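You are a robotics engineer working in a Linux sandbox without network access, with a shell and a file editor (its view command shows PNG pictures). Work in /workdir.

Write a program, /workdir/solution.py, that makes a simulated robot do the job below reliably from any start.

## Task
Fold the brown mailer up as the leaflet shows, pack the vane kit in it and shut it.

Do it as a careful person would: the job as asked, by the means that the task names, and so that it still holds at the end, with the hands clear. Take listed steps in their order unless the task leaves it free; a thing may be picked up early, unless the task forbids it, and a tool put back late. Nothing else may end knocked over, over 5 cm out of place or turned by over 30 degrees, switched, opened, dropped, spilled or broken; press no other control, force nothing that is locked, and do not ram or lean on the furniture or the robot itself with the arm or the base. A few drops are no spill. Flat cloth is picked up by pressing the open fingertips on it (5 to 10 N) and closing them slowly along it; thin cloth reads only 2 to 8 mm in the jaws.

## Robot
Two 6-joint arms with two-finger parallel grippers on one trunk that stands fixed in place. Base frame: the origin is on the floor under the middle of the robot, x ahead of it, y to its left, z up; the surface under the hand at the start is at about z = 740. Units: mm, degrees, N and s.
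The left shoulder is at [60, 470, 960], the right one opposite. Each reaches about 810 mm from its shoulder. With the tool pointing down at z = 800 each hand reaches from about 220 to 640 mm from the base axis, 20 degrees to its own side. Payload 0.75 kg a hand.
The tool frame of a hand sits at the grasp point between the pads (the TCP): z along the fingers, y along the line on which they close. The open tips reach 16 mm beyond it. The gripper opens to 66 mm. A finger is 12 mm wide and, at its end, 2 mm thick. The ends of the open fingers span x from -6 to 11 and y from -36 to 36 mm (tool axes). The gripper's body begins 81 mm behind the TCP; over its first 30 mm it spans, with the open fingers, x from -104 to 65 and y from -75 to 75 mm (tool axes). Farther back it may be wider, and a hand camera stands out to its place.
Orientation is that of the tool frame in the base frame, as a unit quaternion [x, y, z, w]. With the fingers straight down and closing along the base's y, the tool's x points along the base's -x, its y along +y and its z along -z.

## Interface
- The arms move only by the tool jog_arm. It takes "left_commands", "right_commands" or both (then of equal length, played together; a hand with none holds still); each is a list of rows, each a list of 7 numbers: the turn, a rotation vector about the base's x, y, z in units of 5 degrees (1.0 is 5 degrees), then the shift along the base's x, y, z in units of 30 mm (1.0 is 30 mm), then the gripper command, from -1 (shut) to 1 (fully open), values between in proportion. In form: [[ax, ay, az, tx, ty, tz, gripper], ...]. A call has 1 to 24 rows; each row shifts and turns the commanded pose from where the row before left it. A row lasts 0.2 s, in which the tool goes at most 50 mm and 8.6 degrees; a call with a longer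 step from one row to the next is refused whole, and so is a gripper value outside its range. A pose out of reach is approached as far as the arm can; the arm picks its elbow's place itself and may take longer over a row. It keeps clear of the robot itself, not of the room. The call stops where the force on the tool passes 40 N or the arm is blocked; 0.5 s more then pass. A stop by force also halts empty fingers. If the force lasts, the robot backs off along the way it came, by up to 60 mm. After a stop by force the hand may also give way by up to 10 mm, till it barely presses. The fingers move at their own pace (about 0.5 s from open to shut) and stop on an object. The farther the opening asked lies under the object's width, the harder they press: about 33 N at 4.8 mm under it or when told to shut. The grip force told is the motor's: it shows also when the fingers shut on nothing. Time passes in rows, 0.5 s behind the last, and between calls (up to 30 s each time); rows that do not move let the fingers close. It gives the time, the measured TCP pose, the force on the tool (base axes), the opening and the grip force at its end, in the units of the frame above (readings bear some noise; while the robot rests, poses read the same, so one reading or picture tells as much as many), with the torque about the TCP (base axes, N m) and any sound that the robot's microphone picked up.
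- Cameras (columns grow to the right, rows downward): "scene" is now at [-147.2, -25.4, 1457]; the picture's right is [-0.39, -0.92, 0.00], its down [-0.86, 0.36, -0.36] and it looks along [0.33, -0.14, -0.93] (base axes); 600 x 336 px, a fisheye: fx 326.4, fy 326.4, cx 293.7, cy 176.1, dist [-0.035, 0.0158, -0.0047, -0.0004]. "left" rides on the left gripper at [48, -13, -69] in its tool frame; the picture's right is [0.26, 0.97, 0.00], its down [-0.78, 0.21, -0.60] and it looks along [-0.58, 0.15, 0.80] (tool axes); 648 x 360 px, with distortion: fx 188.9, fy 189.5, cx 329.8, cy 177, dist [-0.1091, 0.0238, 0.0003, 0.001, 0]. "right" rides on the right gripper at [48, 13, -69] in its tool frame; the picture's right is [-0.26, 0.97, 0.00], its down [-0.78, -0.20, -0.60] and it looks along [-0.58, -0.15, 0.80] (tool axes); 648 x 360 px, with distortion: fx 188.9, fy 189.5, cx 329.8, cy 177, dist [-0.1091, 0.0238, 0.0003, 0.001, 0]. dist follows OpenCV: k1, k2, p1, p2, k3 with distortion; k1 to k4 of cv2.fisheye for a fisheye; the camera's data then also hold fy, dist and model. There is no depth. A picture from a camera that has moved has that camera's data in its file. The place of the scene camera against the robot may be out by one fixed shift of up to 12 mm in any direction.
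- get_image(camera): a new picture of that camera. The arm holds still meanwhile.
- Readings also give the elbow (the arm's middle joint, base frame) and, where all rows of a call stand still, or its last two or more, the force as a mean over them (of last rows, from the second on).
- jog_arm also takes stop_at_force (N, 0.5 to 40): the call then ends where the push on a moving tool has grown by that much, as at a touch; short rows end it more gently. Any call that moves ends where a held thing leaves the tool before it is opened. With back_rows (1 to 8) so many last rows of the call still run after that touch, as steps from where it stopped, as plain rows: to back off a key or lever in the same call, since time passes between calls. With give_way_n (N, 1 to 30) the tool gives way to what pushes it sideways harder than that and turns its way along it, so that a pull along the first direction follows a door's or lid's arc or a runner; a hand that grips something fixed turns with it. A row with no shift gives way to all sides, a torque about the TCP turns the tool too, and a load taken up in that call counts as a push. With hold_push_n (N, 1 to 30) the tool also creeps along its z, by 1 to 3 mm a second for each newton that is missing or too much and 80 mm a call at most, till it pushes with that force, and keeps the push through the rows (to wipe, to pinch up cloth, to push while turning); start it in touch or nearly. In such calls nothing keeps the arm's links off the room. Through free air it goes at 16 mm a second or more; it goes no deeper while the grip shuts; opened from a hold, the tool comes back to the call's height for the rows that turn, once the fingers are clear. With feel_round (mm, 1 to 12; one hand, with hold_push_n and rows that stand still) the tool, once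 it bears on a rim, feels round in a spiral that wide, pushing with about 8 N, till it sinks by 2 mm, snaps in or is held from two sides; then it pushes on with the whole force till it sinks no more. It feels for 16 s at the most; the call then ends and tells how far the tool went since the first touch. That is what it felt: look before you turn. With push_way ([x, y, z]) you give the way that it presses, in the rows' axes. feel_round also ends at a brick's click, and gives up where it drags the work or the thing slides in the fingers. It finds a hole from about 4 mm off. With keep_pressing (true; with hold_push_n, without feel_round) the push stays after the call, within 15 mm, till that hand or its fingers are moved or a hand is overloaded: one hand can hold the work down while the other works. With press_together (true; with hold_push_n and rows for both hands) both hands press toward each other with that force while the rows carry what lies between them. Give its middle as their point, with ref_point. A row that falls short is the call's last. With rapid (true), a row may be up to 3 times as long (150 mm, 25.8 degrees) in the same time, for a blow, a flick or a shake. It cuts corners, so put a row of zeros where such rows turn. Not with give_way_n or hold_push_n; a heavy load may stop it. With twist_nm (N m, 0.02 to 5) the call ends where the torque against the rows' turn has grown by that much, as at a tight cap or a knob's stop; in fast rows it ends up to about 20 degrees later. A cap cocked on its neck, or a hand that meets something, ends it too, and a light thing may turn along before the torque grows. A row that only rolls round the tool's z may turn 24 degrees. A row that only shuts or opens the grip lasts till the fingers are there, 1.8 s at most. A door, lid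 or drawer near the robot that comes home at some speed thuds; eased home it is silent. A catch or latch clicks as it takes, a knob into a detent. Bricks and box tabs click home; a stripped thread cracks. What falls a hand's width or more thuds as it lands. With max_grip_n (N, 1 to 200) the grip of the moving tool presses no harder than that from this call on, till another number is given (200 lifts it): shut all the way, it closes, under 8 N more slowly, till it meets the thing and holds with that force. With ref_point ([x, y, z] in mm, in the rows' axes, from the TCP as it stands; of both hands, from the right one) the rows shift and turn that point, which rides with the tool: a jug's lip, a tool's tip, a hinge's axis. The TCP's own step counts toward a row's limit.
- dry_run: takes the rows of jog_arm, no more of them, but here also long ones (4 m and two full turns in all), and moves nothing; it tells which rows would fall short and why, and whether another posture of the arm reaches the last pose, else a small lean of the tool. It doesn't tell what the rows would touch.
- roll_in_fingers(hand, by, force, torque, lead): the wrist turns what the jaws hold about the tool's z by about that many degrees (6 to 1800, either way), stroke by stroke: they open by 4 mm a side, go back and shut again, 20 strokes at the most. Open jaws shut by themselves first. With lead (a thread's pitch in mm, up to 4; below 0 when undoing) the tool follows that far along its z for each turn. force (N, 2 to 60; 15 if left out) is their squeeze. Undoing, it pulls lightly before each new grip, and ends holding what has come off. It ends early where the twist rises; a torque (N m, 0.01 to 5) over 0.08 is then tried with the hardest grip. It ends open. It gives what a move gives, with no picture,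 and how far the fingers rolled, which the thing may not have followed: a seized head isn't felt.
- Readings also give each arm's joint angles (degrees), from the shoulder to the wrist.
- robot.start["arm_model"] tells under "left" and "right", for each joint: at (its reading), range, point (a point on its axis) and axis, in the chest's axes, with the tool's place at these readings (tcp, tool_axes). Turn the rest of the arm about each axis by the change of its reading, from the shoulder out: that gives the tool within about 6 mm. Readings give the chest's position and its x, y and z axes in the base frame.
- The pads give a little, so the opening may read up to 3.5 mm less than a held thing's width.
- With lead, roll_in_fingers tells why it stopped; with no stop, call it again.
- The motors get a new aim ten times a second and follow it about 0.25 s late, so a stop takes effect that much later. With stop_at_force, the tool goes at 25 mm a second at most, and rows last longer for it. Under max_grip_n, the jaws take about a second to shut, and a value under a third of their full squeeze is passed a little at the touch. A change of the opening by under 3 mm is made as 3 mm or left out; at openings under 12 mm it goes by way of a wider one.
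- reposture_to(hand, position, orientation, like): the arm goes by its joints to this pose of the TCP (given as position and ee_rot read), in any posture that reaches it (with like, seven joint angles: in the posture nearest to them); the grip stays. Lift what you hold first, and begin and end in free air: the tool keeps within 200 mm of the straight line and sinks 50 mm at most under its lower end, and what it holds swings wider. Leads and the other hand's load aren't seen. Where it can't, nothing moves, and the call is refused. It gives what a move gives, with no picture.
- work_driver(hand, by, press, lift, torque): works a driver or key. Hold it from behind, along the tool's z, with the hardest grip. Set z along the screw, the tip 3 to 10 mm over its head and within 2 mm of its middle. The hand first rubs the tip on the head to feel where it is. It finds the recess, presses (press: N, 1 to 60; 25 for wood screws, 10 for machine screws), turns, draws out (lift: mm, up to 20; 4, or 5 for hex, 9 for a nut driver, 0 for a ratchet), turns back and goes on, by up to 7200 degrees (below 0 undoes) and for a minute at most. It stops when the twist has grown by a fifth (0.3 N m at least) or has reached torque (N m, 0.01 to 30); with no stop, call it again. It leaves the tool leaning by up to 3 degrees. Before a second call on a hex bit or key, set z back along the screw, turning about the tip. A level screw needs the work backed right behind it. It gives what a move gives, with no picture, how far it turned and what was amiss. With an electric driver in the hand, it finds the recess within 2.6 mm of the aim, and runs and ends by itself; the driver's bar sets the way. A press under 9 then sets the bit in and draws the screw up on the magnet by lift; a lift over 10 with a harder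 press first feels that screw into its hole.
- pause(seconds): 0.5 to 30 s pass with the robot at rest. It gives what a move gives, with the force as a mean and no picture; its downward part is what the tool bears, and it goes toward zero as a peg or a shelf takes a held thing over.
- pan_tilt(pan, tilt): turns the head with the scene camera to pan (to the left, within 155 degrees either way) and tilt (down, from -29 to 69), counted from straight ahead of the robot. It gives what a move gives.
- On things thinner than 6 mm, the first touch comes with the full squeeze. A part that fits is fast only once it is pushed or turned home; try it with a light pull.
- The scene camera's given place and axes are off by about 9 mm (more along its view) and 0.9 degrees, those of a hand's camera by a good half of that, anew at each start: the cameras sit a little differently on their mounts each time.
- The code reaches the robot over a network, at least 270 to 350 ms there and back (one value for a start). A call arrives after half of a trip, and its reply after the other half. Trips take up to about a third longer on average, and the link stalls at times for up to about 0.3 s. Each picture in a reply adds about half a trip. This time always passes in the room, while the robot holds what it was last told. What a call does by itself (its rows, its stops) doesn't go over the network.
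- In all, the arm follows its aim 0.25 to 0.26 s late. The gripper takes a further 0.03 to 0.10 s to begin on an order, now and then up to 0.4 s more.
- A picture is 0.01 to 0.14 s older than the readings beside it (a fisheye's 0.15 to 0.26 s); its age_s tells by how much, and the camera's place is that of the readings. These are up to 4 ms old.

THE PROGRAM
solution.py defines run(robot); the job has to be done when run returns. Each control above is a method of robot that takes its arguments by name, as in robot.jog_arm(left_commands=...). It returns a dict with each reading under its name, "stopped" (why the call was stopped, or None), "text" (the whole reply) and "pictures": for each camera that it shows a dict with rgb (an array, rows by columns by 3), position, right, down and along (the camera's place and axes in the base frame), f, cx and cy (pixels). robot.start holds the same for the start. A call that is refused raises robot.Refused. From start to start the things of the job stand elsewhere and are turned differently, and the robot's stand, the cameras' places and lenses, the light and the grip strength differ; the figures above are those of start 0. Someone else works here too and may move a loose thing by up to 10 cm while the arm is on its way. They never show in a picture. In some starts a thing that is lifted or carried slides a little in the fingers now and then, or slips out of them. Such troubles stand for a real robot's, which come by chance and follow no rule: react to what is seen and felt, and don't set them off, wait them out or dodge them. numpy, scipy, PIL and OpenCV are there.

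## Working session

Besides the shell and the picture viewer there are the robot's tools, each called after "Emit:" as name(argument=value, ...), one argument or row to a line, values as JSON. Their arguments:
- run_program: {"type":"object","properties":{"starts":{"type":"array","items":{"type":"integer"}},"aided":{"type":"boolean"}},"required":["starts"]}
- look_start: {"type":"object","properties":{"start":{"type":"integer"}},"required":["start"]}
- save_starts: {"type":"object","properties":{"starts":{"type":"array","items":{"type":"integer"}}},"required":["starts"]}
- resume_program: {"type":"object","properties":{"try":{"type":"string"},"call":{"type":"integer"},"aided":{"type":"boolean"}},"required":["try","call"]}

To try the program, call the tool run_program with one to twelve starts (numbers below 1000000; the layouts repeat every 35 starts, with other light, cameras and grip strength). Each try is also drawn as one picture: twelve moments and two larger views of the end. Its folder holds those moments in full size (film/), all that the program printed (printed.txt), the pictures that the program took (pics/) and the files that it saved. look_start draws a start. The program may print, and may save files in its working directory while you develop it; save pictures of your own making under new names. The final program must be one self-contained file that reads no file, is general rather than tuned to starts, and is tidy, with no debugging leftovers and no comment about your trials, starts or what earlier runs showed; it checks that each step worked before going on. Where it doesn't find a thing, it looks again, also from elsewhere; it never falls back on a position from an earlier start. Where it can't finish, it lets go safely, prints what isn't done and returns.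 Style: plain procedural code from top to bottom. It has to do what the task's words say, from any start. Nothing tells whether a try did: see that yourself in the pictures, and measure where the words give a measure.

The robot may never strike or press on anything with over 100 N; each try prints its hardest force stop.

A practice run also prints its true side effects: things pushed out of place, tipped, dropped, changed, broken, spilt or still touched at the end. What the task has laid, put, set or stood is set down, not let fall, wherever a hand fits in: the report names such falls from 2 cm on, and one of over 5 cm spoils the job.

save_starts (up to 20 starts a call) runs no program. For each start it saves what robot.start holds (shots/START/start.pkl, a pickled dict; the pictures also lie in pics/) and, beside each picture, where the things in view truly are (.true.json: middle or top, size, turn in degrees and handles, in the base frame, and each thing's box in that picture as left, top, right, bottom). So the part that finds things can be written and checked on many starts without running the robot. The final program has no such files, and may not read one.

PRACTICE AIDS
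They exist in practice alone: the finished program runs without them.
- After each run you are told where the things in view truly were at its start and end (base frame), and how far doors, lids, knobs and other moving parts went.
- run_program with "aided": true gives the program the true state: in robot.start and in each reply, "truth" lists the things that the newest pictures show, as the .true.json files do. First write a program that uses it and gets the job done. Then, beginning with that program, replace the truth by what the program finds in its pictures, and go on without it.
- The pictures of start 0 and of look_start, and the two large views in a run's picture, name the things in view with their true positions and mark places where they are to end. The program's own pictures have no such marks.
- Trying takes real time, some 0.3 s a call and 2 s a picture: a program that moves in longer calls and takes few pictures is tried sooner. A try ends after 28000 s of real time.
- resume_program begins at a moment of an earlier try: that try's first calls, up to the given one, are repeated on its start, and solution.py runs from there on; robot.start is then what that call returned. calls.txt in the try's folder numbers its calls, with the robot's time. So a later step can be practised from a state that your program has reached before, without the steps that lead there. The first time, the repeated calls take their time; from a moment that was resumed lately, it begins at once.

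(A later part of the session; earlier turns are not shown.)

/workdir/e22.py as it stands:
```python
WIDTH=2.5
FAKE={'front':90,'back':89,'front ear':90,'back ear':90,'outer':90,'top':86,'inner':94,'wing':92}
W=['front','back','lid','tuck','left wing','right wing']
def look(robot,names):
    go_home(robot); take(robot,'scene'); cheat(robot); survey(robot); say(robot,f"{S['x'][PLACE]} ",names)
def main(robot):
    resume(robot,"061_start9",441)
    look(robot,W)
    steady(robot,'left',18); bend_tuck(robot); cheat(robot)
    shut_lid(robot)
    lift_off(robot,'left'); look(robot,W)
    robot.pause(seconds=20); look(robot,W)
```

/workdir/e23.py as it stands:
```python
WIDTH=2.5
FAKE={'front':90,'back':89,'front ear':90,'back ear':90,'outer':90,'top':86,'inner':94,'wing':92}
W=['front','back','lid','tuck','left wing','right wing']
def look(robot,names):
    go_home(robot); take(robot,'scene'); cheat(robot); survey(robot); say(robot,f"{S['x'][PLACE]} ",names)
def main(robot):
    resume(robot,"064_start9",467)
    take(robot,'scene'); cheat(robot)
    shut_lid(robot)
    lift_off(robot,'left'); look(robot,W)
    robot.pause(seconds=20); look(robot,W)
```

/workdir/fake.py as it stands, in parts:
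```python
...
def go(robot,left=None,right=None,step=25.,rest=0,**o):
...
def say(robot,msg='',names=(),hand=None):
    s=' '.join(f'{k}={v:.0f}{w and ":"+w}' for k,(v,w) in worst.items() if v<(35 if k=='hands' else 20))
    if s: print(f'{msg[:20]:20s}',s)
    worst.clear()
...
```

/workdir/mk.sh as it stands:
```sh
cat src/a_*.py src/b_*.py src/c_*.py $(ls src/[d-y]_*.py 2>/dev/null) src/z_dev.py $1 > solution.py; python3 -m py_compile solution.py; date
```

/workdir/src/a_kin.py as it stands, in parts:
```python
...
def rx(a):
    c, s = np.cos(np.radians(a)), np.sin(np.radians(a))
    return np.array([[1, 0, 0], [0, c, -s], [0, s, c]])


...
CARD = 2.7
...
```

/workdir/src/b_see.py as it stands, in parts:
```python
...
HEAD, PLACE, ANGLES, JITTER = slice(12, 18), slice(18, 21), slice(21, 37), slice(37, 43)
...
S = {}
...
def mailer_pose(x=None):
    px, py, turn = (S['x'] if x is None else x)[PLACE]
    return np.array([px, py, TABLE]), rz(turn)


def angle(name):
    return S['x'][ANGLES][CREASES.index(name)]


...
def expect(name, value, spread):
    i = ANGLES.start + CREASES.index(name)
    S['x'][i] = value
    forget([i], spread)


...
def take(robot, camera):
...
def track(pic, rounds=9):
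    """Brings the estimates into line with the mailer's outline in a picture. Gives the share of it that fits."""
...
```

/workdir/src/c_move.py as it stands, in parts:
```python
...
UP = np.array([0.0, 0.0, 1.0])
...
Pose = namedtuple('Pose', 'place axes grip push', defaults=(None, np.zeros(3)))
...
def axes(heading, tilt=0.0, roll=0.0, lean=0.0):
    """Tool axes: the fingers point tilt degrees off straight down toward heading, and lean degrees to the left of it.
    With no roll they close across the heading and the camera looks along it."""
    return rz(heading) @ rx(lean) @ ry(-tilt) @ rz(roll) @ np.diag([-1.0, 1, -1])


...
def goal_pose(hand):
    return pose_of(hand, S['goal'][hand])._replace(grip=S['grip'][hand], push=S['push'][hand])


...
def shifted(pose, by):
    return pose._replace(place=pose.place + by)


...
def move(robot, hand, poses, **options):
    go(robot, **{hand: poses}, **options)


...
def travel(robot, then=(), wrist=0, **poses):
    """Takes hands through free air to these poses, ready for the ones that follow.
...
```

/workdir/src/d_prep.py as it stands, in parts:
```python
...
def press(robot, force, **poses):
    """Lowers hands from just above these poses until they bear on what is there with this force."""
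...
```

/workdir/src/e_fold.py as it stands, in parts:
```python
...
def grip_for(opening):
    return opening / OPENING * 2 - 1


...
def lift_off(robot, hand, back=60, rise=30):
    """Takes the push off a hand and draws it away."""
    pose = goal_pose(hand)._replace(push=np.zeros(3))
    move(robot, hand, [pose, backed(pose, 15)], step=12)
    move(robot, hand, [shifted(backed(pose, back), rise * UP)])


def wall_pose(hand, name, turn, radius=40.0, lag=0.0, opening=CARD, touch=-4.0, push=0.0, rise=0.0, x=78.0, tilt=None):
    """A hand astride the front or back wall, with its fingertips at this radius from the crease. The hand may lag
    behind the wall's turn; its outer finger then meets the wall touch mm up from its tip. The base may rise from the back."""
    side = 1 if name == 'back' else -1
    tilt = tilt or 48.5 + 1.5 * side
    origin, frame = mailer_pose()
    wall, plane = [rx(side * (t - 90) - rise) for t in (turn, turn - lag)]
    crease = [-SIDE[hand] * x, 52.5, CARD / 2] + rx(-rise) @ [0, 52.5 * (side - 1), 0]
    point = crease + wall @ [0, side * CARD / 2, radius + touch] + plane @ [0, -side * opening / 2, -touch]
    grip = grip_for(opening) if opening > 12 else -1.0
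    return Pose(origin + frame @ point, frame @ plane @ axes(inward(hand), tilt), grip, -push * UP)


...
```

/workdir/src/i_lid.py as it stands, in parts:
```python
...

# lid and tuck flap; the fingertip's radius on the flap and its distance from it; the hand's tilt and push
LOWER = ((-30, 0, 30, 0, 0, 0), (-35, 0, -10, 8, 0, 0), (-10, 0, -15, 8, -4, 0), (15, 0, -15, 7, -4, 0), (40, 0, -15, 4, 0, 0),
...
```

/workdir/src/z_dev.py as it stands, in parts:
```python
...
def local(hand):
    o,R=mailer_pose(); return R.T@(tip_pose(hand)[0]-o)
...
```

Emit:
resume_program(
  try="064_start9",
  call=467,
  aided=true,
)

```text
start 9: the program ran to its end; ended at 1016 s after 34 calls; force stops 0; side effects: none; picture: runs/066_start9/film.png
truly, at the start (base frame, mm): brown mailer middle [349.0, 27.0, 741.0], turned -67.0 degrees; vane kit middle [481.0, -197.0, 753.0], turned -141.0 degrees; brown mailer inside top [352.0, 29.0, 743.0], turned -67.0 degrees; brown mailer right front ear middle [319.0, -102.0, 741.0], turned to -0.0 degrees (shut 90.0, open 0.0); brown mailer left outer wall middle [304.0, 133.0, 741.0], turned to -0.0 degrees (shut 90.0, open 0.0); brown mailer left wall top middle [292.0, 160.0, 741.0], turned to 0.0 degrees (shut 90.0, open 0.0); brown mailer left back ear middle [378.0, 156.0, 741.0], turned to 0.0 degrees (shut 90.0, open 0.0); brown mailer left inner wall middle [281.0, 187.0, 741.0], turned to 0.0 degrees (shut 90.0, open 0.0); brown mailer right wall top middle [405.0, -106.0, 741.0], turned to 0.0 degrees (shut 90.0, open 0.0); brown mailer right inner wall middle [416.0, -133.0, 741.0], turned to 0.0 degrees (shut 90.0, open 0.0); brown mailer right outer wall middle [393.0, -79.0, 741.0], turned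 to -0.0 degrees (shut 90.0, open 0.0); brown mailer left front ear middle [235.0, 96.0, 741.0], turned to -0.0 degrees (shut 90.0, open 0.0); brown mailer back wall middle [422.0, 58.0, 741.0], turned to -0.0 degrees (shut 90.0, open 0.0); brown mailer front wall middle [276.0, -4.0, 741.0], turned to 0.0 degrees (shut 90.0, open 0.0); brown mailer left lid wing middle [456.0, 177.0, 741.0], turned to 0.0 degrees (shut 90.0, open 0.0); brown mailer right back ear middle [462.0, -42.0, 741.0], turned to 0.0 degrees (shut 90.0, open 0.0)
truly, at the end (base frame, mm): brown mailer middle [404.0, -4.0, 741.0], turned -80.0 degrees; vane kit middle [410.0, -9.0, 756.0], turned -83.0 degrees; brown mailer inside top [408.0, -3.0, 743.0], turned -80.0 degrees; brown mailer left lid wing middle [401.0, 73.0, 830.0], turned to 91.5 degrees (shut 90.0, open 0.0); brown mailer right lid wing middle [428.0, -77.0, 830.0], turned to 91.8 degrees (shut 90.0, open 0.0); brown mailer left wall top middle [389.0, 80.0, 795.0], turned to 85.5 degrees (shut 90.0, open 0.0); brown mailer right wall top middle [419.0, -88.0, 795.0], turned to 85.6 degrees (shut 90.0, open 0.0); brown mailer left outer wall middle [389.0, 83.0, 768.0], turned to 89.5 degrees (shut 90.0, open 0.0); brown mailer right outer wall middle [420.0, -91.0, 768.0], turned to 89.5 degrees (shut 90.0, open 0.0); brown mailer tuck flap middle [384.0, -8.0, 878.0], turned to 71.3 degrees (shut 90.0, open 0.0); brown mailer right inner wall middle [419.0, -84.0, 769.0], turned to 93.6 degrees (shut 90.0, open 0.0); brown mailer lid middle [431.0, 1.0, 838.0], turned to 31.0 degrees (shut 90.0, open 0.0); brown mailer front wall middle [352.0, -13.0, 768.0], turned to 89.5 degrees (shut 90.0, open 0.0); brown mailer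 back wall middle [456.0, 5.0, 768.0], turned to 89.1 degrees (shut 90.0, open 0.0)
truly, parts that move: brown mailer right front ear turns from 90 (shut) to 0 (open) degrees: -0 at the start, -0 to 89.4 on the way, 89.4 at the end; brown mailer left outer wall turns from 90 (shut) to 0 (open) degrees: -0 at the start, -0 to 90.5 on the way, 89.5 at the end; brown mailer left wall top turns from 90 (shut) to 0 (open) degrees: 0 at the start, 0 to 85.5 on the way, 85.5 at the end; brown mailer left back ear turns from 90 (shut) to 0 (open) degrees: 0 at the start, 0 to 0 on the way, 0 at the end; brown mailer left inner wall turns from 90 (shut) to 0 (open) degrees: 0 at the start, 0 to 93.9 on the way, 93.7 at the end; brown mailer right wall top turns from 90 (shut) to 0 (open) degrees: 0 at the start, 0 to 85.7 on the way, 85.6 at the end; brown mailer right inner wall turns from 90 (shut) to 0 (open) degrees: 0 at the start, 0 to 93.6 on the way, 93.6 at the end; brown mailer right outer wall turns from 90 (shut) to 0 (open) degrees: -0 at the start, -0 to 89.5 on the way, 89.5 at the end
0.9285714285714286 [392.2  -2.2 -86.6] 90.09382730606917 -17.385513353121492
[474] low front=90 lid=72 tuck=74 M392,-2,-85,0 tip[-26.3 -29.6  84.6] lag[ 3.7  1.7 -0.2] F[3.3, 1.8, -1.0]
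[475] up front=90 lid=40 tuck=74 M392,-2,-85,0 tip[-23.9 -27.2 144.4] lag[ 1.1 -0.6 -4.1] F[4.2, 5.0, -0.6]
[477] [-82.6  -1.   61.4] front=90 lid=40 tuck=74 M392,-2,-85,0 tip[-24.2 -30.1 128.6] lag[ 2.1 -0.4 -1.6] F[-1.3, 0.1, 1.8]
[478] [-82.4  -0.9  61.4] front=90 lid=54 tuck=85 M392,-2,-85,0 tip[-26.8 -42.4 105.5] lag[ 3.2 -1.2 -0.2] F[-1.6, -1.0, 3.8]
[479] [-82.4  -2.5  61.5] front=90 lid=43 tuck=107 M392,-2,-85,0 tip[-27.4 -43.1  82.7] lag[ 2.6  1.7 -0.9] F[-0.7, 1.5, 2.3]
[480] [-82.3  -2.6  61.5] front=90 lid=50 tuck=109 M392,-2,-85,0 tip[-27.3 -45.4  70.3] lag[2.7 2.6 0.5] F[-0.7, -1.2, 2.5]
[481] [-82.3  -2.7  61.5] front=90 lid=54 tuck=107 M392,-2,-85,0 tip[-27.7 -48.7  61.8] lag[2.3 2.9 1.8] F[0.8, 0.4, 2.7]
[483] free front=90 lid=22 tuck=105 M392,-2,-85,0 tip[ 17.9 -27.5 111.4] lag[-2.1 -2.5  1.4] F[-4.7, -4.8, 0.5]
[485]  front=90 lid=44 tuck=121 M396,-3,-83,0 tip[ 19.1 -32.7  68.1] lag[-0.9 -2.7  2.1] F[-2.0, -0.8, 4.0]
[487] pressed front=90 lid=50 tuck=116 M402,-5,-79,0 tip[ 19.6 -34.8  52.7] lag[-0.4 -4.8 -2.3] F[-2.1, -0.9, 9.5]
[490] free front=90 lid=31 tuck=93 M402,-5,-79,0 tip[ 30.4 -34.7  91.4] lag[-0.5 -1.2 -1.9] F[2.0, 4.6, -1.6]
[496] [403.6  -3.  -80.4]  front=90 back=89 lid=31 tuck=71 lw=92 rw=92 M404,-4,-80,0
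[501] [405.1  -2.9 -80.1]  front=90 back=89 lid=31 tuck=71 lw=92 rw=92 M404,-4,-80,0
```

```bash
cd /workdir && python3 - <<'E'
import numpy as np
T=((-28,20,0,66),(-8,20,0,66),(20,20,0,66),(42,21,0,66),(53,26,0,64),(53,30,0,50),(55,31,12,44),(57,32,23,38),(66,32,27,38),(72,32,21,38),(76,31,10,60),(90,28,3,60))
for lid,a,al,w in T:
    t=np.radians(90+lid); d=np.array([np.cos(t),np.sin(t)]); n=np.array([d[1],-d[0]])
    H=np.array([53,54.25]); C=H+101.6*d; P1=H+(101.6-a)*d+1.35*n; P2=P1-w*np.array([np.cos(np.radians(al)),np.sin(np.radians(al))])
    v=P2-C; r=np.hypot(*v); th=np.degrees(np.arctan2(-v@n,v@d))+np.degrees(1.35/r)
    e=C+46.5*np.array([np.cos(t+np.radians(max(th,75))),np.sin(t+np.radians(max(th,75)))])
    print(lid,P1.round(),P2.round(),'r %.0f th %.0f'%(r,th),'edge',e.round())
E
python3 - <<'E'
s=open('/workdir/src/i_lid.py').read()
i=s.index('# lid and tuck flap')
s=s[:i]+'''# the lid's bend; how far from the tuck flap the rear fingertip bears on it; the hand's turn, opening and push
SHUT = ((-8, 20, 0, 66, 0), (20, 20, 0, 66, 0), (42, 21, 0, 66, 0), (53, 26, 0, 64, 0), (53, 30, 0, 50, 0), (55, 31, 12, 44, 2),
        (57, 32, 23, 38, 3), (66, 32, 27, 38, 3), (72, 32, 21, 38, 2), (76, 31, 10, 60, 0), (84, 28, 3, 60, 0))


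def over_lid(lid, inset, turn, opening, push=0.0, tilt=17.0):
    """The right hand astride the corner between lid and tuck flap, with its rear fingertip on the lid."""
    origin, frame = mailer_pose()
    place = [-15, 53, 54.25] + rx(lid) @ [0, CARD / 2, 101.6 - inset] + rx(turn) @ [0, -opening / 2, 1.5]
    return Pose(origin + frame @ place, frame @ rx(turn) @ axes(180, tilt), grip_for(opening), push * frame[:, 1])


def shut_lid(robot):
    """One finger brings the lid down while the other keeps the tuck flap bent so far that it goes in behind the front wall."""
    W = ['front', 'lid', 'tuck']
    travel(robot, then=[over_lid(*row) for row in SHUT], right=shifted(over_lid(0, 20, 0, 66, tilt=32), 70 * UP))
    print(track(take(robot, 'right')), S['x'][PLACE], angle('back'), angle('lid'))
    first = min(angle('lid'), 0) - 10
    move(robot, 'right', [shifted(over_lid(first, 20, 0, 66, tilt=32), 62 * UP), over_lid(first, 20, 0, 66)], step=15)
    way = [over_lid(*row) for row in SHUT if row[0] > first]
    move(robot, 'right', way[:-7], step=10)
    say(robot, 'low', W, hand='right')
    brace = goal_pose('left')
    for p in way[-7:]:
        go(robot, right=[p], left=[brace._replace(push=brace.push - 0.5 * p.push)], step=6)
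        say(robot, f"{local('left')} {S['reply']['right_gripper_width']}", W, hand='right')
    press(robot, 12, right=over_lid(90, 28, 3, 60))
    say(robot, 'pressed', W, hand='right')
    S['reply'] = robot.pause(seconds=8)
    lift_off(robot, 'right', 40, 0)
    say(robot, 'free', W, hand='right')
    for name, value in (('lid', 88), ('tuck', 90)):
        expect(name, value, 4)
'''
open('/workdir/src/i_lid.py','w').write(s)
E
cd /workdir; python3 fake.py e22.py "[389,-1,-87]"; sh mk.sh e23.py
```

```text
-28 [ 93. 126.] [ 27. 126.] r 76 th 133 edge [ 56. 132.]
-8 [ 66. 135.] [ -0. 135.] r 70 th 116 edge [ 23. 141.]
20 [ 26. 131.] [-40. 131.] r 61 th 89 edge [-26. 135.]
42 [  0. 115.] [-66. 115.] r 53 th 66 edge [-56. 109.]
53 [ -7. 101.] [-71. 101.] r 45 th 58 edge [-65.  87.]
53 [-3. 98.] [-53.  98.] r 30 th 73 edge [-65.  87.]
55 [-4. 96.] [-47.  87.] r 31 th 94 edge [-54.  73.]
57 [-5. 93.] [-40.  78.] r 32 th 112 edge [-41.  64.]
66 [-10.  84.] [-44.  67.] r 29 th 109 edge [-44.  49.]
72 [-13.  77.] [-48.  63.] r 23 th 100 edge [-50.  40.]
76 [-15.  73.] [-74.  62.] r 33 th 46 edge [-68.  38.]
90 [-21.  56.] [-81.  52.] r 32 th 6 edge [-61.   9.]
2.5 [0.02, 0.01, -0. r.box=17:cam/right wing
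2.5 [0.02, 0.01, -0. r.box=8:cam/right wing
2.5 [0.02, 0.01, -0. r.box=5:cam/tuck
2.5                  r.box=7:cam/right wing
low                  r.box=6:cam/tuck
1.0 50.0             r.box=14:rail/tuck
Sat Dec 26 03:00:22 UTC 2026
```

Emit:
resume_program(
  try="064_start9",
  call=467,
  aided=true,
)

```text
start 9: the program ran to its end; ended at 1002 s after 28 calls; force stops 0; side effects: none; picture: runs/067_start9/film.png
truly, at the start (base frame, mm): brown mailer middle [349.0, 27.0, 741.0], turned -67.0 degrees; vane kit middle [481.0, -197.0, 753.0], turned -141.0 degrees; brown mailer inside top [352.0, 29.0, 743.0], turned -67.0 degrees; brown mailer right front ear middle [319.0, -102.0, 741.0], turned to -0.0 degrees (shut 90.0, open 0.0); brown mailer left outer wall middle [304.0, 133.0, 741.0], turned to -0.0 degrees (shut 90.0, open 0.0); brown mailer left wall top middle [292.0, 160.0, 741.0], turned to 0.0 degrees (shut 90.0, open 0.0); brown mailer left back ear middle [378.0, 156.0, 741.0], turned to 0.0 degrees (shut 90.0, open 0.0); brown mailer left inner wall middle [281.0, 187.0, 741.0], turned to 0.0 degrees (shut 90.0, open 0.0); brown mailer right wall top middle [405.0, -106.0, 741.0], turned to 0.0 degrees (shut 90.0, open 0.0); brown mailer right inner wall middle [416.0, -133.0, 741.0], turned to 0.0 degrees (shut 90.0, open 0.0); brown mailer right outer wall middle [393.0, -79.0, 741.0], turned to -0.0 degrees (shut 90.0, open 0.0); brown mailer left front ear middle [235.0, 96.0, 741.0], turned to -0.0 degrees (shut 90.0, open 0.0); brown mailer back wall middle [422.0, 58.0, 741.0], turned to -0.0 degrees (shut 90.0, open 0.0); brown mailer front wall middle [276.0, -4.0, 741.0], turned to 0.0 degrees (shut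 90.0, open 0.0); brown mailer left lid wing middle [456.0, 177.0, 741.0], turned to 0.0 degrees (shut 90.0, open 0.0); brown mailer right back ear middle [462.0, -42.0, 741.0], turned to 0.0 degrees (shut 90.0, open 0.0)
truly, at the end (base frame, mm): brown mailer middle [392.0, -2.0, 741.0], turned -85.0 degrees; vane kit middle [397.0, -8.0, 756.0], turned -88.0 degrees; brown mailer left lid wing middle [384.0, 74.0, 810.0], turned to 91.5 degrees (shut 90.0, open 0.0); brown mailer right lid wing middle [397.0, -78.0, 810.0], turned to 91.9 degrees (shut 90.0, open 0.0); brown mailer left wall top middle [385.0, 83.0, 795.0], turned to 85.4 degrees (shut 90.0, open 0.0); brown mailer right wall top middle [400.0, -87.0, 795.0], turned to 85.7 degrees (shut 90.0, open 0.0); brown mailer left outer wall middle [385.0, 86.0, 768.0], turned to 89.5 degrees (shut 90.0, open 0.0); brown mailer right inner wall middle [399.0, -83.0, 769.0], turned to 93.5 degrees (shut 90.0, open 0.0); brown mailer tuck flap middle [341.0, -7.0, 846.0], turned to 60.1 degrees (shut 90.0, open 0.0); brown mailer lid middle [403.0, -1.0, 825.0], turned to 52.0 degrees (shut 90.0, open 0.0); brown mailer front wall middle [340.0, -7.0, 768.0], turned to 90.7 degrees (shut 90.0, open 0.0); brown mailer back wall middle [444.0, 2.0, 768.0], turned to 91.2 degrees (shut 90.0, open 0.0)
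truly, parts that move: brown mailer right front ear turns from 90 (shut) to 0 (open) degrees: -0 at the start, -0 to -0 on the way, -0 at the end; brown mailer left outer wall turns from 90 (shut) to 0 (open) degrees: -0 at the start, -0 to 90.5 on the way, 89.5 at the end; brown mailer left wall top turns from 90 (shut) to 0 (open) degrees: 0 at the start, 0 to 85.4 on the way, 85.4 at the end; brown mailer left back ear turns from 90 (shut) to 0 (open) degrees: 0 at the start, 0 to 0 on the way, 0 at the end; brown mailer left inner wall turns from 90 (shut) to 0 (open) degrees: 0 at the start, 0 to 93.9 on the way, 93.8 at the end; brown mailer right wall top turns from 90 (shut) to 0 (open) degrees: 0 at the start, 0 to 85.7 on the way, 85.7 at the end; brown mailer right inner wall turns from 90 (shut) to 0 (open) degrees: 0 at the start, 0 to 93.5 on the way, 93.5 at the end; brown mailer right outer wall turns from 90 (shut) to 0 (open) degrees: -0 at the start, -0 to -0 on the way, -0 at the end
0.9056603773584906 [390.7  -2.4 -87. ] 90.436472005968 -17.402110320595973
[472] low front=90 lid=51 tuck=74 M392,-2,-85,0 tip[-12.  -35.7  99.1] lag[ 3.   2.9 -3.3] F[2.9, 2.1, 2.9]
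[473] [-82.6  -0.7  61.4] 50.0 front=90 lid=48 tuck=76 M392,-2,-85,0 tip[-14.7 -27.5 103.3] lag[0.3 0.8 3.4] F[-3.5, -5.6, 2.7]
[474] [-82.6  -2.1  61.4] 43.8 front=90 lid=53 tuck=100 M392,-2,-85,0 tip[-13.3 -23.9  91.3] lag[ 1.7  2.  -1.4] F[0.8, 3.1, -0.7]
[475] [-82.5  -2.4  61.4] 36.4 front=90 lid=55 tuck=116 M392,-2,-85,0 tip[-13.  -20.9  86.6] lag[ 2.   1.9 -0.7] F[0.3, 4.0, 0.8]
[476] [-82.4  -2.4  61.5] 36.8 front=90 lid=60 tuck=116 M392,-2,-85,0 tip[-12.7 -23.4  79.2] lag[2.3 4.2 2.7] F[-1.4, 2.1, 2.9]
[477] [-82.4  -2.7  61.5] 37.1 front=90 lid=62 tuck=111 M392,-2,-85,0 tip[-12.9 -26.1  78.5] lag[2.1 5.  6.8] F[-1.7, -3.9, 2.6]
[478] [-82.7  -2.   61.5] 60.9 front=90 lid=69 tuck=74 M392,-2,-85,0 tip[-13.4 -40.9  73.1] lag[1.6 4.1 4.2] F[-2.2, -4.4, 2.0]
[479] [-82.6  -1.8  61.5] 61.2 front=90 lid=77 tuck=74 M392,-2,-85,0 tip[-13.9 -45.9  67.6] lag[1.1 4.2 4.4] F[-1.2, -5.4, 2.0]
[481] pressed front=90 lid=84 tuck=58 M392,-2,-85,0 tip[-13.7 -47.9  59. ] lag[1.3 2.7 3.4] F[0.4, 0.2, 9.6]
[484] free front=91 lid=66 tuck=60 M392,-2,-85,0 tip[ -2.6 -52.4  86.2] lag[ 0.7  0.3 -7.5] F[2.7, 5.1, -1.7]
[490] [393.1  -1.  -85.2]  front=91 back=91 lid=52 tuck=60 lw=92 rw=92 M392,-2,-85,0
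[495] [393.3  -0.5 -85.2]  front=91 back=91 lid=52 tuck=60 lw=92 rw=92 M392,-2,-85,0
```

```bash
cd /workdir && python3 - <<'E'
s=open('/workdir/src/i_lid.py').read()
s=s.replace('''(53, 26, 0, 64, 0), (53, 30, 0, 50, 0), (55, 31, 12, 44, 2),
        (57, 32, 23, 38, 3), (66, 32, 27, 38, 3), (72, 32, 21, 38, 2), (76, 31, 10, 60, 0), (84, 28, 3, 60, 0))''','''(53, 26, 0, 64, 1), (53, 30, 0, 50, 2), (55, 31, 12, 44, 2),
        (58, 32, 23, 39, 3), (68, 32, 27, 38, 5), (76, 32, 19, 37, 6), (78, 31, 10, 60, 6), (84, 28, 3, 60, 6))''')
s=s.replace("push * frame[:, 1])","-push * UP)")
s=s.replace('''    brace = goal_pose('left')
    for p in way[-7:]:
        go(robot, right=[p], left=[brace._replace(push=brace.push - 0.5 * p.push)], step=6)
''','''    for p in way[-7:]:
        move(robot, 'right', [p], step=6)
''')
open('/workdir/src/i_lid.py','w').write(s)
E
sh mk.sh e23.py
```

```text
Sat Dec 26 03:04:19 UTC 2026
```

Emit:
resume_program(
  try="064_start9",
  call=467,
  aided=true,
)

```text
start 9: the program ran to its end; ended at 1003 s after 29 calls; force stops 0; side effects: none; picture: runs/068_start9/film.png
truly, at the start (base frame, mm): brown mailer middle [349.0, 27.0, 741.0], turned -67.0 degrees; vane kit middle [481.0, -197.0, 753.0], turned -141.0 degrees; brown mailer inside top [352.0, 29.0, 743.0], turned -67.0 degrees; brown mailer right front ear middle [319.0, -102.0, 741.0], turned to -0.0 degrees (shut 90.0, open 0.0); brown mailer left outer wall middle [304.0, 133.0, 741.0], turned to -0.0 degrees (shut 90.0, open 0.0); brown mailer left wall top middle [292.0, 160.0, 741.0], turned to 0.0 degrees (shut 90.0, open 0.0); brown mailer left back ear middle [378.0, 156.0, 741.0], turned to 0.0 degrees (shut 90.0, open 0.0); brown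 mailer left inner wall middle [281.0, 187.0, 741.0], turned to 0.0 degrees (shut 90.0, open 0.0); brown mailer right wall top middle [405.0, -106.0, 741.0], turned to 0.0 degrees (shut 90.0, open 0.0); brown mailer right inner wall middle [416.0, -133.0, 741.0], turned to 0.0 degrees (shut 90.0, open 0.0); brown mailer right outer wall middle [393.0, -79.0, 741.0], turned to -0.0 degrees (shut 90.0, open 0.0); brown mailer left front ear middle [235.0, 96.0, 741.0], turned to -0.0 degrees (shut 90.0, open 0.0); brown mailer back wall middle [422.0, 58.0, 741.0], turned to -0.0 degrees (shut 90.0, open 0.0); brown mailer front wall middle [276.0, -4.0, 741.0], turned to 0.0 degrees (shut 90.0, open 0.0); brown mailer left lid wing middle [456.0, 177.0, 741.0], turned to 0.0 degrees (shut 90.0, open 0.0); brown mailer right back ear middle [462.0, -42.0, 741.0], turned to 0.0 degrees (shut 90.0, open 0.0)
truly, at the end (base frame, mm): brown mailer middle [392.0, -2.0, 741.0], turned -85.0 degrees; brown mailer left wall top middle [385.0, 83.0, 795.0], turned to 85.4 degrees (shut 90.0, open 0.0); brown mailer right wall top middle [400.0, -87.0, 795.0], turned to 85.7 degrees (shut 90.0, open 0.0); brown mailer left outer wall middle [385.0, 86.0, 768.0], turned to 89.5 degrees (shut 90.0, open 0.0); brown mailer left lid wing middle [386.0, 74.0, 773.0], turned to 91.5 degrees (shut 90.0, open 0.0); brown mailer right inner wall middle [399.0, -83.0, 769.0], turned to 93.5 degrees (shut 90.0, open 0.0); brown mailer right lid wing middle [399.0, -78.0, 773.0], turned to 91.9 degrees (shut 90.0, open 0.0); brown mailer lid middle [393.0, -2.0, 792.0], turned to 91.3 degrees (shut 90.0, open 0.0); brown mailer front wall middle [340.0, -7.0, 768.0], turned to 89.2 degrees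 (shut 90.0, open 0.0); brown mailer tuck flap middle [343.0, -7.0, 767.0], turned to 88.2 degrees (shut 90.0, open 0.0); brown mailer back wall middle [444.0, 2.0, 768.0], turned to 91.3 degrees (shut 90.0, open 0.0)
truly, parts that move: brown mailer right front ear turns from 90 (shut) to 0 (open) degrees: -0 at the start, -0 to -0 on the way, -0 at the end; brown mailer left outer wall turns from 90 (shut) to 0 (open) degrees: -0 at the start, -0 to 90.5 on the way, 89.5 at the end; brown mailer left wall top turns from 90 (shut) to 0 (open) degrees: 0 at the start, 0 to 85.4 on the way, 85.4 at the end; brown mailer left back ear turns from 90 (shut) to 0 (open) degrees: 0 at the start, 0 to 0 on the way, 0 at the end; brown mailer left inner wall turns from 90 (shut) to 0 (open) degrees: 0 at the start, 0 to 93.9 on the way, 93.8 at the end; brown mailer right wall top turns from 90 (shut) to 0 (open) degrees: 0 at the start, 0 to 85.7 on the way, 85.7 at the end; brown mailer right inner wall turns from 90 (shut) to 0 (open) degrees: 0 at the start, 0 to 93.5 on the way, 93.5 at the end; brown mailer right outer wall turns from 90 (shut) to 0 (open) degrees: -0 at the start, -0 to -0 on the way, -0 at the end
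0.9177215189873418 [390.6  -2.5 -87. ] 90.4571589655138 -17.40082720308959
[472] low front=90 lid=52 tuck=74 M392,-2,-85,0 tip[-11.6 -35.7  98. ] lag[ 3.4  2.9 -4.3] F[2.2, 1.1, 2.6]
[473] [-82.6  -0.7  61.3] 50.0 front=90 lid=52 tuck=74 M392,-2,-85,0 tip[-14.4 -28.8  98.7] lag[ 0.6 -0.4 -1.2] F[-3.7, -5.4, 3.1]
[474] [-82.6  -0.7  61.3] 42.7 front=90 lid=59 tuck=94 M392,-2,-85,0 tip[-13.3 -28.3  85.3] lag[ 1.7 -2.4 -7.5] F[3.0, 6.1, 0.4]
[475] [-82.6  -0.7  61.3] 37.8 front=90 lid=62 tuck=105 M392,-2,-85,0 tip[-13.1 -28.2  79.7] lag[ 1.9 -4.3 -6.3] F[0.2, 4.0, 0.0]
[476] [-82.6  -0.7  61.3] 37.8 front=90 lid=70 tuck=103 M392,-2,-85,0 tip[-12.4 -31.4  69.7] lag[ 2.6 -2.7 -4.6] F[-0.3, 0.8, 5.3]
[477] [-82.5  -0.7  61.3] 38.1 front=90 lid=81 tuck=98 M392,-2,-85,0 tip[-11.9 -35.7  59.2] lag[ 3.1 -3.5 -8.6] F[-1.7, -2.3, 2.0]
[478] [-82.5  -0.7  61.4] 60.5 front=90 lid=82 tuck=97 M392,-2,-85,0 tip[ -9.4 -44.9  58.1] lag[ 5.6  0.7 -8.4] F[-1.2, -3.9, 3.0]
[479] [-82.5  -0.7  61.4] 60.5 front=89 lid=88 tuck=92 M392,-2,-85,0 tip[ -9.4 -50.3  55.3] lag[ 5.6 -0.2 -7.9] F[-1.2, -4.3, 3.3]
[482] pressed front=89 lid=91 tuck=88 M392,-2,-85,0 tip[-11.9 -50.   50.7] lag[ 3.1  0.6 -4.9] F[0.9, 2.1, 14.7]
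[485] free front=89 lid=91 tuck=88 M392,-2,-85,0 tip[ -4.4 -52.9  90.8] lag[-1.1 -0.3 -2.9] F[3.4, 5.7, -0.9]
[491] [392.8  -1.7 -85.4]  front=89 back=91 lid=91 tuck=88 lw=92 rw=92 M392,-2,-85,0
[496] [392.6  -1.2 -85.4]  front=89 back=91 lid=91 tuck=88 lw=92 rw=92 M392,-2,-85,0
```

View /workdir/runs/068_start9/film.png

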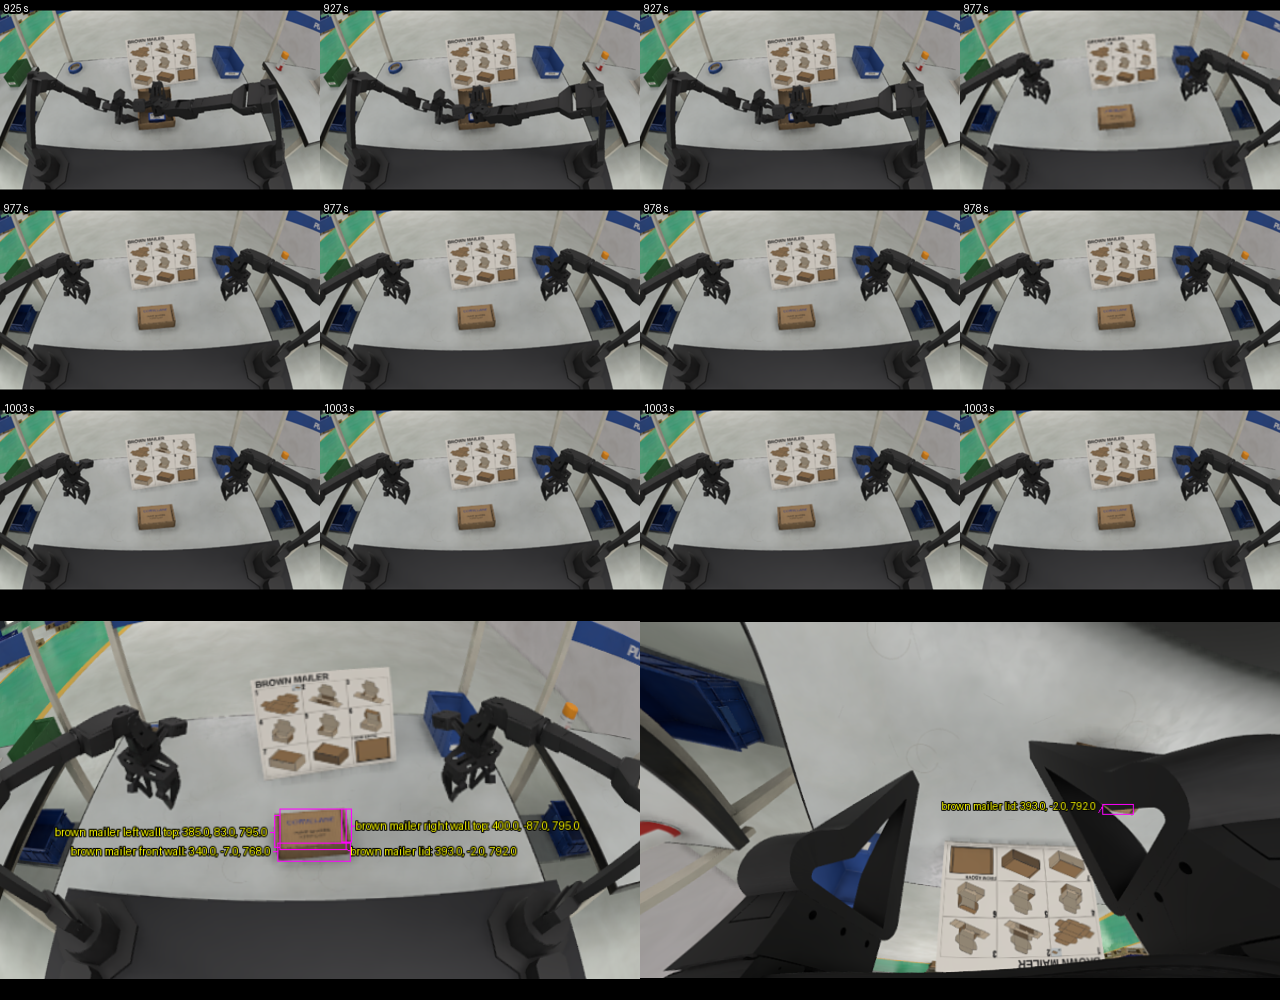

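```bash
cd /workdir && cat off.py; for r in 055 059 060 061 068; do ls -la --time-style=full-iso runs/${r}_start9/solution.py runs/${r}_start9/film.png | awk '{print $7,$9}'; done; cat runs/055_start9/printed.txt
```

```text
import pickle,glob,copy
for f in ('a_kin','b_see','c_move'): exec(open(f'/workdir/src/{f}.py').read())
np.set_printoptions(precision=1,suppress=True,linewidth=170)
def load(run):
    L=pickle.load(open(sorted(glob.glob(f'/workdir/runs/{run:03d}_*' if isinstance(run,int) else '/workdir/runs/'+run))[-1]+'/log.pkl','rb'))
    return L
def truth_of(r): return {t['name'].replace('brown mailer ','').replace('wall top','top').replace(' wall','').replace('lid wing','wing').replace(' flap',''):t for t in r.get('truth',[])}
def shots(L,cam=None):
    last=None
    for n,k,r in L:
        if 'left_position' in r: last=r
        for c,p in r['pictures'].items():
            if n!='get_image' or (cam and c not in cam): continue
            S.clear(); S.update(copy.deepcopy(r['S'])); S['reply']=last
            q=dict(p,rgb=cv2.imdecode(p['rgb'],1)[:,:,::-1].copy())
            class R:
                def get_image(camera): return {'pictures':{c:q}}
            yield r,take(R,c)
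00:00:00.000000000 runs/055_start9/film.png
01:20:07.628169858 runs/055_start9/solution.py
00:00:00.000000000 runs/059_start9/film.png
01:52:37.321142206 runs/059_start9/solution.py
00:00:00.000000000 runs/060_start9/film.png
02:01:05.084228216 runs/060_start9/solution.py
00:00:00.000000000 runs/061_start9/film.png
02:09:40.033496796 runs/061_start9/solution.py
00:00:00.000000000 runs/068_start9/film.png
03:04:41.661610583 runs/068_start9/solution.py
0.9121338912133892 [ 351.8   -3.3 -144.1] 0.0017412991959300152
0.9519650655021834 [ 352.6   -4.  -144. ] -0.001075036078617031
[139] level -1.6 [740.  742.8]  M352,-3,-143,0 tip[ 55.2 -77.1   1.3] lag[ 0.2  0.4 -0.5] F[-0.8, -0.5, 24.9]
[140] shut 61.2 8.5  M352,-3,-143,0 tip[ 55.  -75.4   1.2] lag[-0.   2.1 -0.6] F[-2.0, -5.0, 26.2]
[141] up 54.2 0.0 front=0 back=-0 M352,-3,-143,0 tip[ 54.7 -76.3  10.3] lag[-0.3  5.7 -0.9] F[1.3, 5.5, 18.4]
[142] shut 0.0 54.2 front=0 back=-0 M352,-3,-143,0 tip[-60.4 -91.8  10.3] lag[-0.4 -0.3  0.1] F[-2.7, 1.0, 2.4]
[145] off 0.0 front=0 back=0 M353,-6,-143,0 tip[-60.6 -90.7  10.3] lag[-0.6  0.8  0.1] F[-2.1, 1.0, 1.3]
0.9256198347107438 [ 353.3   -4.6 -143.4] 2.194333996707144
0.956140350877193 [ 353.    -5.5 -143.4] 1.4019670246039178
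[156] level -2.0 [740.5 743.5]  M353,-6,-143,0 tip[ 55.2 -76.9   1.8] lag[0.2 0.6 0.3] F[-1.1, -3.9, 23.5]
[157] shut 59.5 9.9  M352,-5,-143,0 tip[ 55.2 -76.4   1.8] lag[0.2 1.1 0.3] F[-0.5, 1.0, 29.2]
[158] up 58.4 9.3 front=21 back=-0 M352,-6,-143,0 tip[ 54.9 -76.3  11.9] lag[-0.1  2.   1. ] F[0.5, 8.1, 15.9]
[159] shut 14.3 54.2 front=21 back=0 M354,-9,-144,0 tip[-59.8 -88.9  14.7] lag[0.2 2.7 4.5] F[-4.6, 4.9, 7.9]
[162] off 13.6 front=22 back=0 M355,-10,-143,0 tip[-59.7 -87.3  15.2] lag[0.3 4.2 5. ] F[-3.5, 3.0, 9.4]
[163] shut 2.8 front=58 back=0 M355,-11,-143,0 tip[-59.4 -71.5  37.5] lag[ 0.6 -0.2  0.8] F[-3.3, 1.7, 2.5]
0.951048951048951
[167] carried [ 324.5  -10.8 -113.8] front=58 back=1 M329,-15,-113,1 tip[-58.5 -68.2  40.1] lag[2.2 2.2 3.4] F[2.0, -2.8, -2.8]
[170] held front=58 back=1 M328,-14,-113,1 tip[53.3 69.7  7.1] lag[-1.7 -0.3  2.4] F[-7.5, -9.1, 21.5]
[172] up front=43 back=75 M366,-28,-114,75 tip[-63.4  54.4 140.1] lag[-3.4 -0.6 -1.4] F[-3.4, 5.2, 6.7]
[178] down front=60 back=38 M325,-15,-114,0 tip[-59.9 -71.1  38.3] lag[0.1 0.2 1.7] F[0.2, 0.5, 5.2]
0.9005524861878453
[180] carried [379.   -3.7 -90.7] 37.57625007428386 front=58 back=38 M378,-6,-91,1 tip[-61.1 -73.2  40.5] lag[ 1.6 -0.1  3.9] F[-1.3, 1.9, 2.6]
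[181] upright 2.4 front=88 back=38 M378,-4,-90,0 tip[-61.6 -54.6  43.4] lag[-1.6 -2.1 -2. ] F[-2.5, 1.1, 10.0]
[182] 2.4 front=122 back=38 M378,-4,-90,0 tip[-61.5 -28.7  37.1] lag[-1.5  2.8 -0.6] F[0.7, 1.7, 16.4]
[183] 3.8 13.7 front=131 back=38 M378,-4,-90,0 tip[-61.5 -24.5  31. ] lag[-1.5  1.1 -3. ] F[-0.4, 0.6, 17.6]
[184] 5.6 14.6 front=138 back=38 M378,-4,-90,0 tip[-61.5 -21.2  27.1] lag[-1.5 -1.  -2.3] F[-1.3, 1.3, 20.8]
[185] 7.3 14.7 front=143 back=38 M378,-4,-90,0 tip[-61.6 -19.   24.4] lag[-1.6 -3.4  0.2] F[-6.2, 4.8, 26.7]
[185] insist [  0.    0.  -17.5] 7.3 front=143 back=38 M378,-4,-90,0 tip[-61.6 -19.   24.4] lag[-1.6 -3.4  0.2] F[-6.2, 4.8, 26.7]
[185] insist [  0.    0.  -17.5] 7.3 front=143 back=38 M378,-4,-90,0 tip[-61.6 -19.   24.4] lag[-1.6 -3.4  0.2] F[-6.2, 4.8, 26.7]
[186] held front=147 back=38 M378,-4,-90,0 tip[-61.4 -16.8  22.2] lag[-1.4 -1.2 -1.9] F[0.1, 0.4, 23.3]
[187] back front=91 back=37 M377,-6,-90,1 tip[-60.5 -51.2  41.8] lag[-0.5 -0.2 -1.5] F[3.3, -2.6, -2.8]
[188] open front=87 back=37 M377,-6,-90,0 tip[-60.2 -52.6  42.1] lag[-0.2 -0.1 -1.3] F[2.7, -1.3, -3.6]
[196] [377.6  -4.7 -90.7] 87 37 0 front=87 back=37 lid=0 M377,-6,-90,0
0.9098360655737705
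[200] round back=37 right back ear=0 right wing=0 lid=0 M377,-6,-90,0 tip[75.7 89.9 27.1] lag[-0.3 -0.1 -0.8] F[-5.9, -1.9, 1.5]
[201] shut 3.8 back=41 right back ear=0 right wing=2 lid=4 M382,-2,-91,0 tip[72.6 91.1 30.4] lag[-3.4  1.1  2.5] F[-0.3, -1.3, 9.4]
[203] upright 1.8 back=88 right back ear=0 right wing=1 lid=1 M377,-6,-90,0 tip[76.2 55.1 45.4] lag[0.2 2.6 0.1] F[4.1, 1.3, 11.1]
[204] 2.1 back=124 right back ear=0 right wing=1 lid=0 M377,-5,-89,0 tip[75.9 29.2 37.5] lag[-0.1 -1.2 -2. ] F[0.8, 1.7, 14.2]
[205] 4.2 15.7 back=133 right back ear=-0 right wing=-3 lid=-2 M377,-5,-89,0 tip[76.2 23.7 32.7] lag[ 0.2 -0.4 -2.7] F[1.2, 2.1, 16.0]
[206] 5.6 15.0 back=137 right back ear=-3 right wing=-5 lid=-5 M377,-5,-89,0 tip[76.4 21.1 30.1] lag[ 0.4  2.7 -0.3] F[4.8, 3.3, 17.1]
[207] 6.3 14.7 back=140 right back ear=-8 right wing=-7 lid=-6 M377,-5,-89,0 tip[76.5 19.2 28.3] lag[0.5 5.9 3.7] F[5.9, 1.8, 21.8]
[208] insist [  0.    0.  -19.2] 7.0 back=143 right back ear=-13 right wing=-9 lid=-8 M377,-6,-89,0 tip[76.8 17.6 26.8] lag[0.8 4.3 2.2] F[5.5, 3.6, 21.8]
[209] insist [  0.    0.  -20.2] 7.3 back=144 right back ear=-16 right wing=-10 lid=-9 M376,-6,-89,0 tip[76.7 16.8 26.1] lag[0.7 3.5 1.5] F[6.0, 5.7, 23.0]
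[210] held back=145 right back ear=-22 right wing=-10 lid=-9 M376,-6,-89,0 tip[76.9 16.3 25.5] lag[0.9 3.  0.9] F[3.3, 0.4, 28.8]
[211] back back=91 right back ear=-7 right wing=-1 lid=-1 M379,-5,-91,2 tip[76.5 50.4 46.5] lag[ 0.5 -0.6  1.1] F[-3.4, -1.5, 1.7]
[212] open back=85 right back ear=-7 right wing=-1 lid=-1 M379,-5,-91,0 tip[76.4 51.2 45.3] lag[ 0.4 -1.3 -0.1] F[-4.4, -1.0, 1.6]
[220] [379.9  -4.7 -91.9] 87 86 -1 front=87 back=85 lid=-1 M378,-5,-91,0
0.9303482587064676 [379.3  -4.5 -91.9] 86.19704452179923
[225] hold 1.8 front=90 M376,-4,-91,0 tip[-35.9 -53.6  28.4] lag[ 0.1 -1.1 -1. ] F[-1.7, 1.6, 10.1]
0.8453038674033149 [381.1  -4.4 -91.6] 85.31271648753446 -7.0764088786142745
[229] 39.5 back=84 right back ear=23 M376,-5,-92,0 tip[114.4  60.2   9. ] lag[ 2.5  1.4 -5. ] F[6.0, 0.8, -2.7]
[230] 39.9 back=84 right back ear=93 M376,-5,-92,0 tip[90.4 46.6 16.9] lag[ 2.5  1.1 -5.1] F[3.4, 1.1, -3.5]
[231] 24.1 back=76 right back ear=128 M378,-3,-90,1 tip[74.6 50.9 23.7] lag[ 3.5  2.3 -1.3] F[-4.1, -4.5, 2.3]
[232] 3.8 back=89 right back ear=172 M379,-3,-90,0 tip[70.4 54.4 24.1] lag[ 4.1  3.  -0.9] F[-4.1, -7.0, 3.6]
[232] pinched 3.8 back=89 right back ear=172 M379,-3,-90,0 tip[70.4 54.4 24.1] lag[ 4.1  3.  -0.9] F[-4.1, -7.0, 3.6]
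[234] done back=83 right back ear=91 M379,-3,-90,0 tip[137.2  45.7  52.6] lag[ 0.1  0.2 -3.8] F[2.8, 2.7, -3.6]
0.8984375 [382.4  -4.6 -91.1] 89.4722832530183 -9.315789251573634
[238] 39.9 front=91 right front ear=32 M379,-3,-90,0 tip[119.1 -60.7  14.1] lag[ 0.3 -0.7  0.1] F[-3.4, -1.1, 2.3]
[239] 40.2 front=91 right front ear=94 M379,-3,-90,0 tip[ 89.  -44.   22.7] lag[1.1 1.5 0.7] F[-1.8, -3.4, 1.8]
[240] 24.1 front=91 right front ear=138 M379,-3,-90,0 tip[ 73.  -48.2  24.7] lag[ 1.8  0.3 -0.3] F[-1.9, -3.6, 0.9]
[241] 3.8 front=91 right front ear=172 M381,-1,-89,0 tip[ 71.1 -48.4  24.9] lag[ 4.8  2.9 -0.1] F[-2.8, -12.4, 9.3]
[241] pinched 3.8 front=91 right front ear=172 M381,-1,-89,0 tip[ 71.1 -48.4  24.9] lag[ 4.8  2.9 -0.1] F[-2.8, -12.4, 9.3]
[243] done front=91 right front ear=91 M381,-2,-89,0 tip[130.7 -45.7  63.9] lag[ 0.4 -0.2 -0.5] F[2.2, 2.7, -3.6]
[249] [383.   -1.6 -89.7] 87 83 -10 -10 91 91 front=87 back=83 left front ear=-10 left back ear=-10 right front ear=91 right back ear=91 M381,-2,-89,0
0.9298245614035088 [383.1  -2.8 -90. ] 86.72969823502567
[254] hold 1.8 front=90 M380,-4,-89,0 tip[ 36.6 -54.   29.1] lag[ 0.6 -1.5 -0.2] F[-1.3, 0.7, 8.5]
0.867816091954023 [382.5  -3.9 -90.2] 83.02654240336925 -9.910126432785113
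[258] 39.5 back=84 left back ear=28 M380,-4,-89,0 tip[-114.3   58.5    9.1] lag[-2.3 -0.3 -4.9] F[6.2, -2.0, -4.0]
[259] 39.9 back=84 left back ear=91 M380,-4,-89,0 tip[-90.1  45.4  17.3] lag[-2.2 -0.1 -4.7] F[3.8, -1.3, -3.7]
[260] 24.1 back=80 left back ear=125 M381,-5,-90,0 tip[-74.6  49.3  24.1] lag[-3.5  0.7 -0.9] F[-4.0, 4.8, 2.6]
[261] 3.5 back=90 left back ear=172 M382,-6,-90,0 tip[-72.2  54.8  24.5] lag[-5.9  3.4 -0.5] F[-4.2, 9.2, 4.0]
[262] pinched 3.5 back=90 left back ear=172 M382,-6,-91,0 tip[-71.8  55.3  24.3] lag[-5.5  3.9 -0.7] F[-2.4, 8.7, 3.0]
[264] done back=85 left back ear=97 M382,-6,-91,0 tip[-137.2   45.    52.2] lag[-0.1 -0.5 -4.2] F[3.8, -2.3, -2.7]
0.8024691358024691 [384.1  -4.4 -90.4] 90.04879628434092 -9.07034596251481
[268] 39.5 front=91 left front ear=29 M382,-6,-90,0 tip[-118.5  -61.3   14. ] lag[ 0.3 -1.2 -0. ] F[-3.9, 1.6, 3.7]
[269] 39.5 front=91 left front ear=91 M382,-6,-90,0 tip[-90.4 -45.6  21.1] lag[-2.5 -0.1 -0.9] F[-2.9, 3.7, 1.9]
[270] 23.8 front=91 left front ear=139 M382,-6,-90,0 tip[-74.3 -47.8  23.4] lag[-3.2  0.8 -1.6] F[-1.2, 4.2, 2.6]
[271] 3.5 front=91 left front ear=172 M384,-7,-91,0 tip[-72.4 -47.6  23.5] lag[-6.1  3.8 -1.5] F[-1.9, 10.4, 5.0]
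[272] pinched 3.5 front=91 left front ear=172 M384,-8,-91,0 tip[-72.3 -47.4  23.5] lag[-6.   3.9 -1.5] F[-1.3, 9.9, 5.6]
[274] done front=91 left front ear=97 M384,-7,-91,0 tip[-130.3  -45.3   63. ] lag[ 0.   0.2 -1.5] F[2.5, -2.8, -2.8]
[280] [385.6  -6.3 -91.7] 88 85 97 97 91 91 front=88 back=85 left front ear=97 left back ear=97 right front ear=91 right back ear=91 M384,-7,-91,0
```

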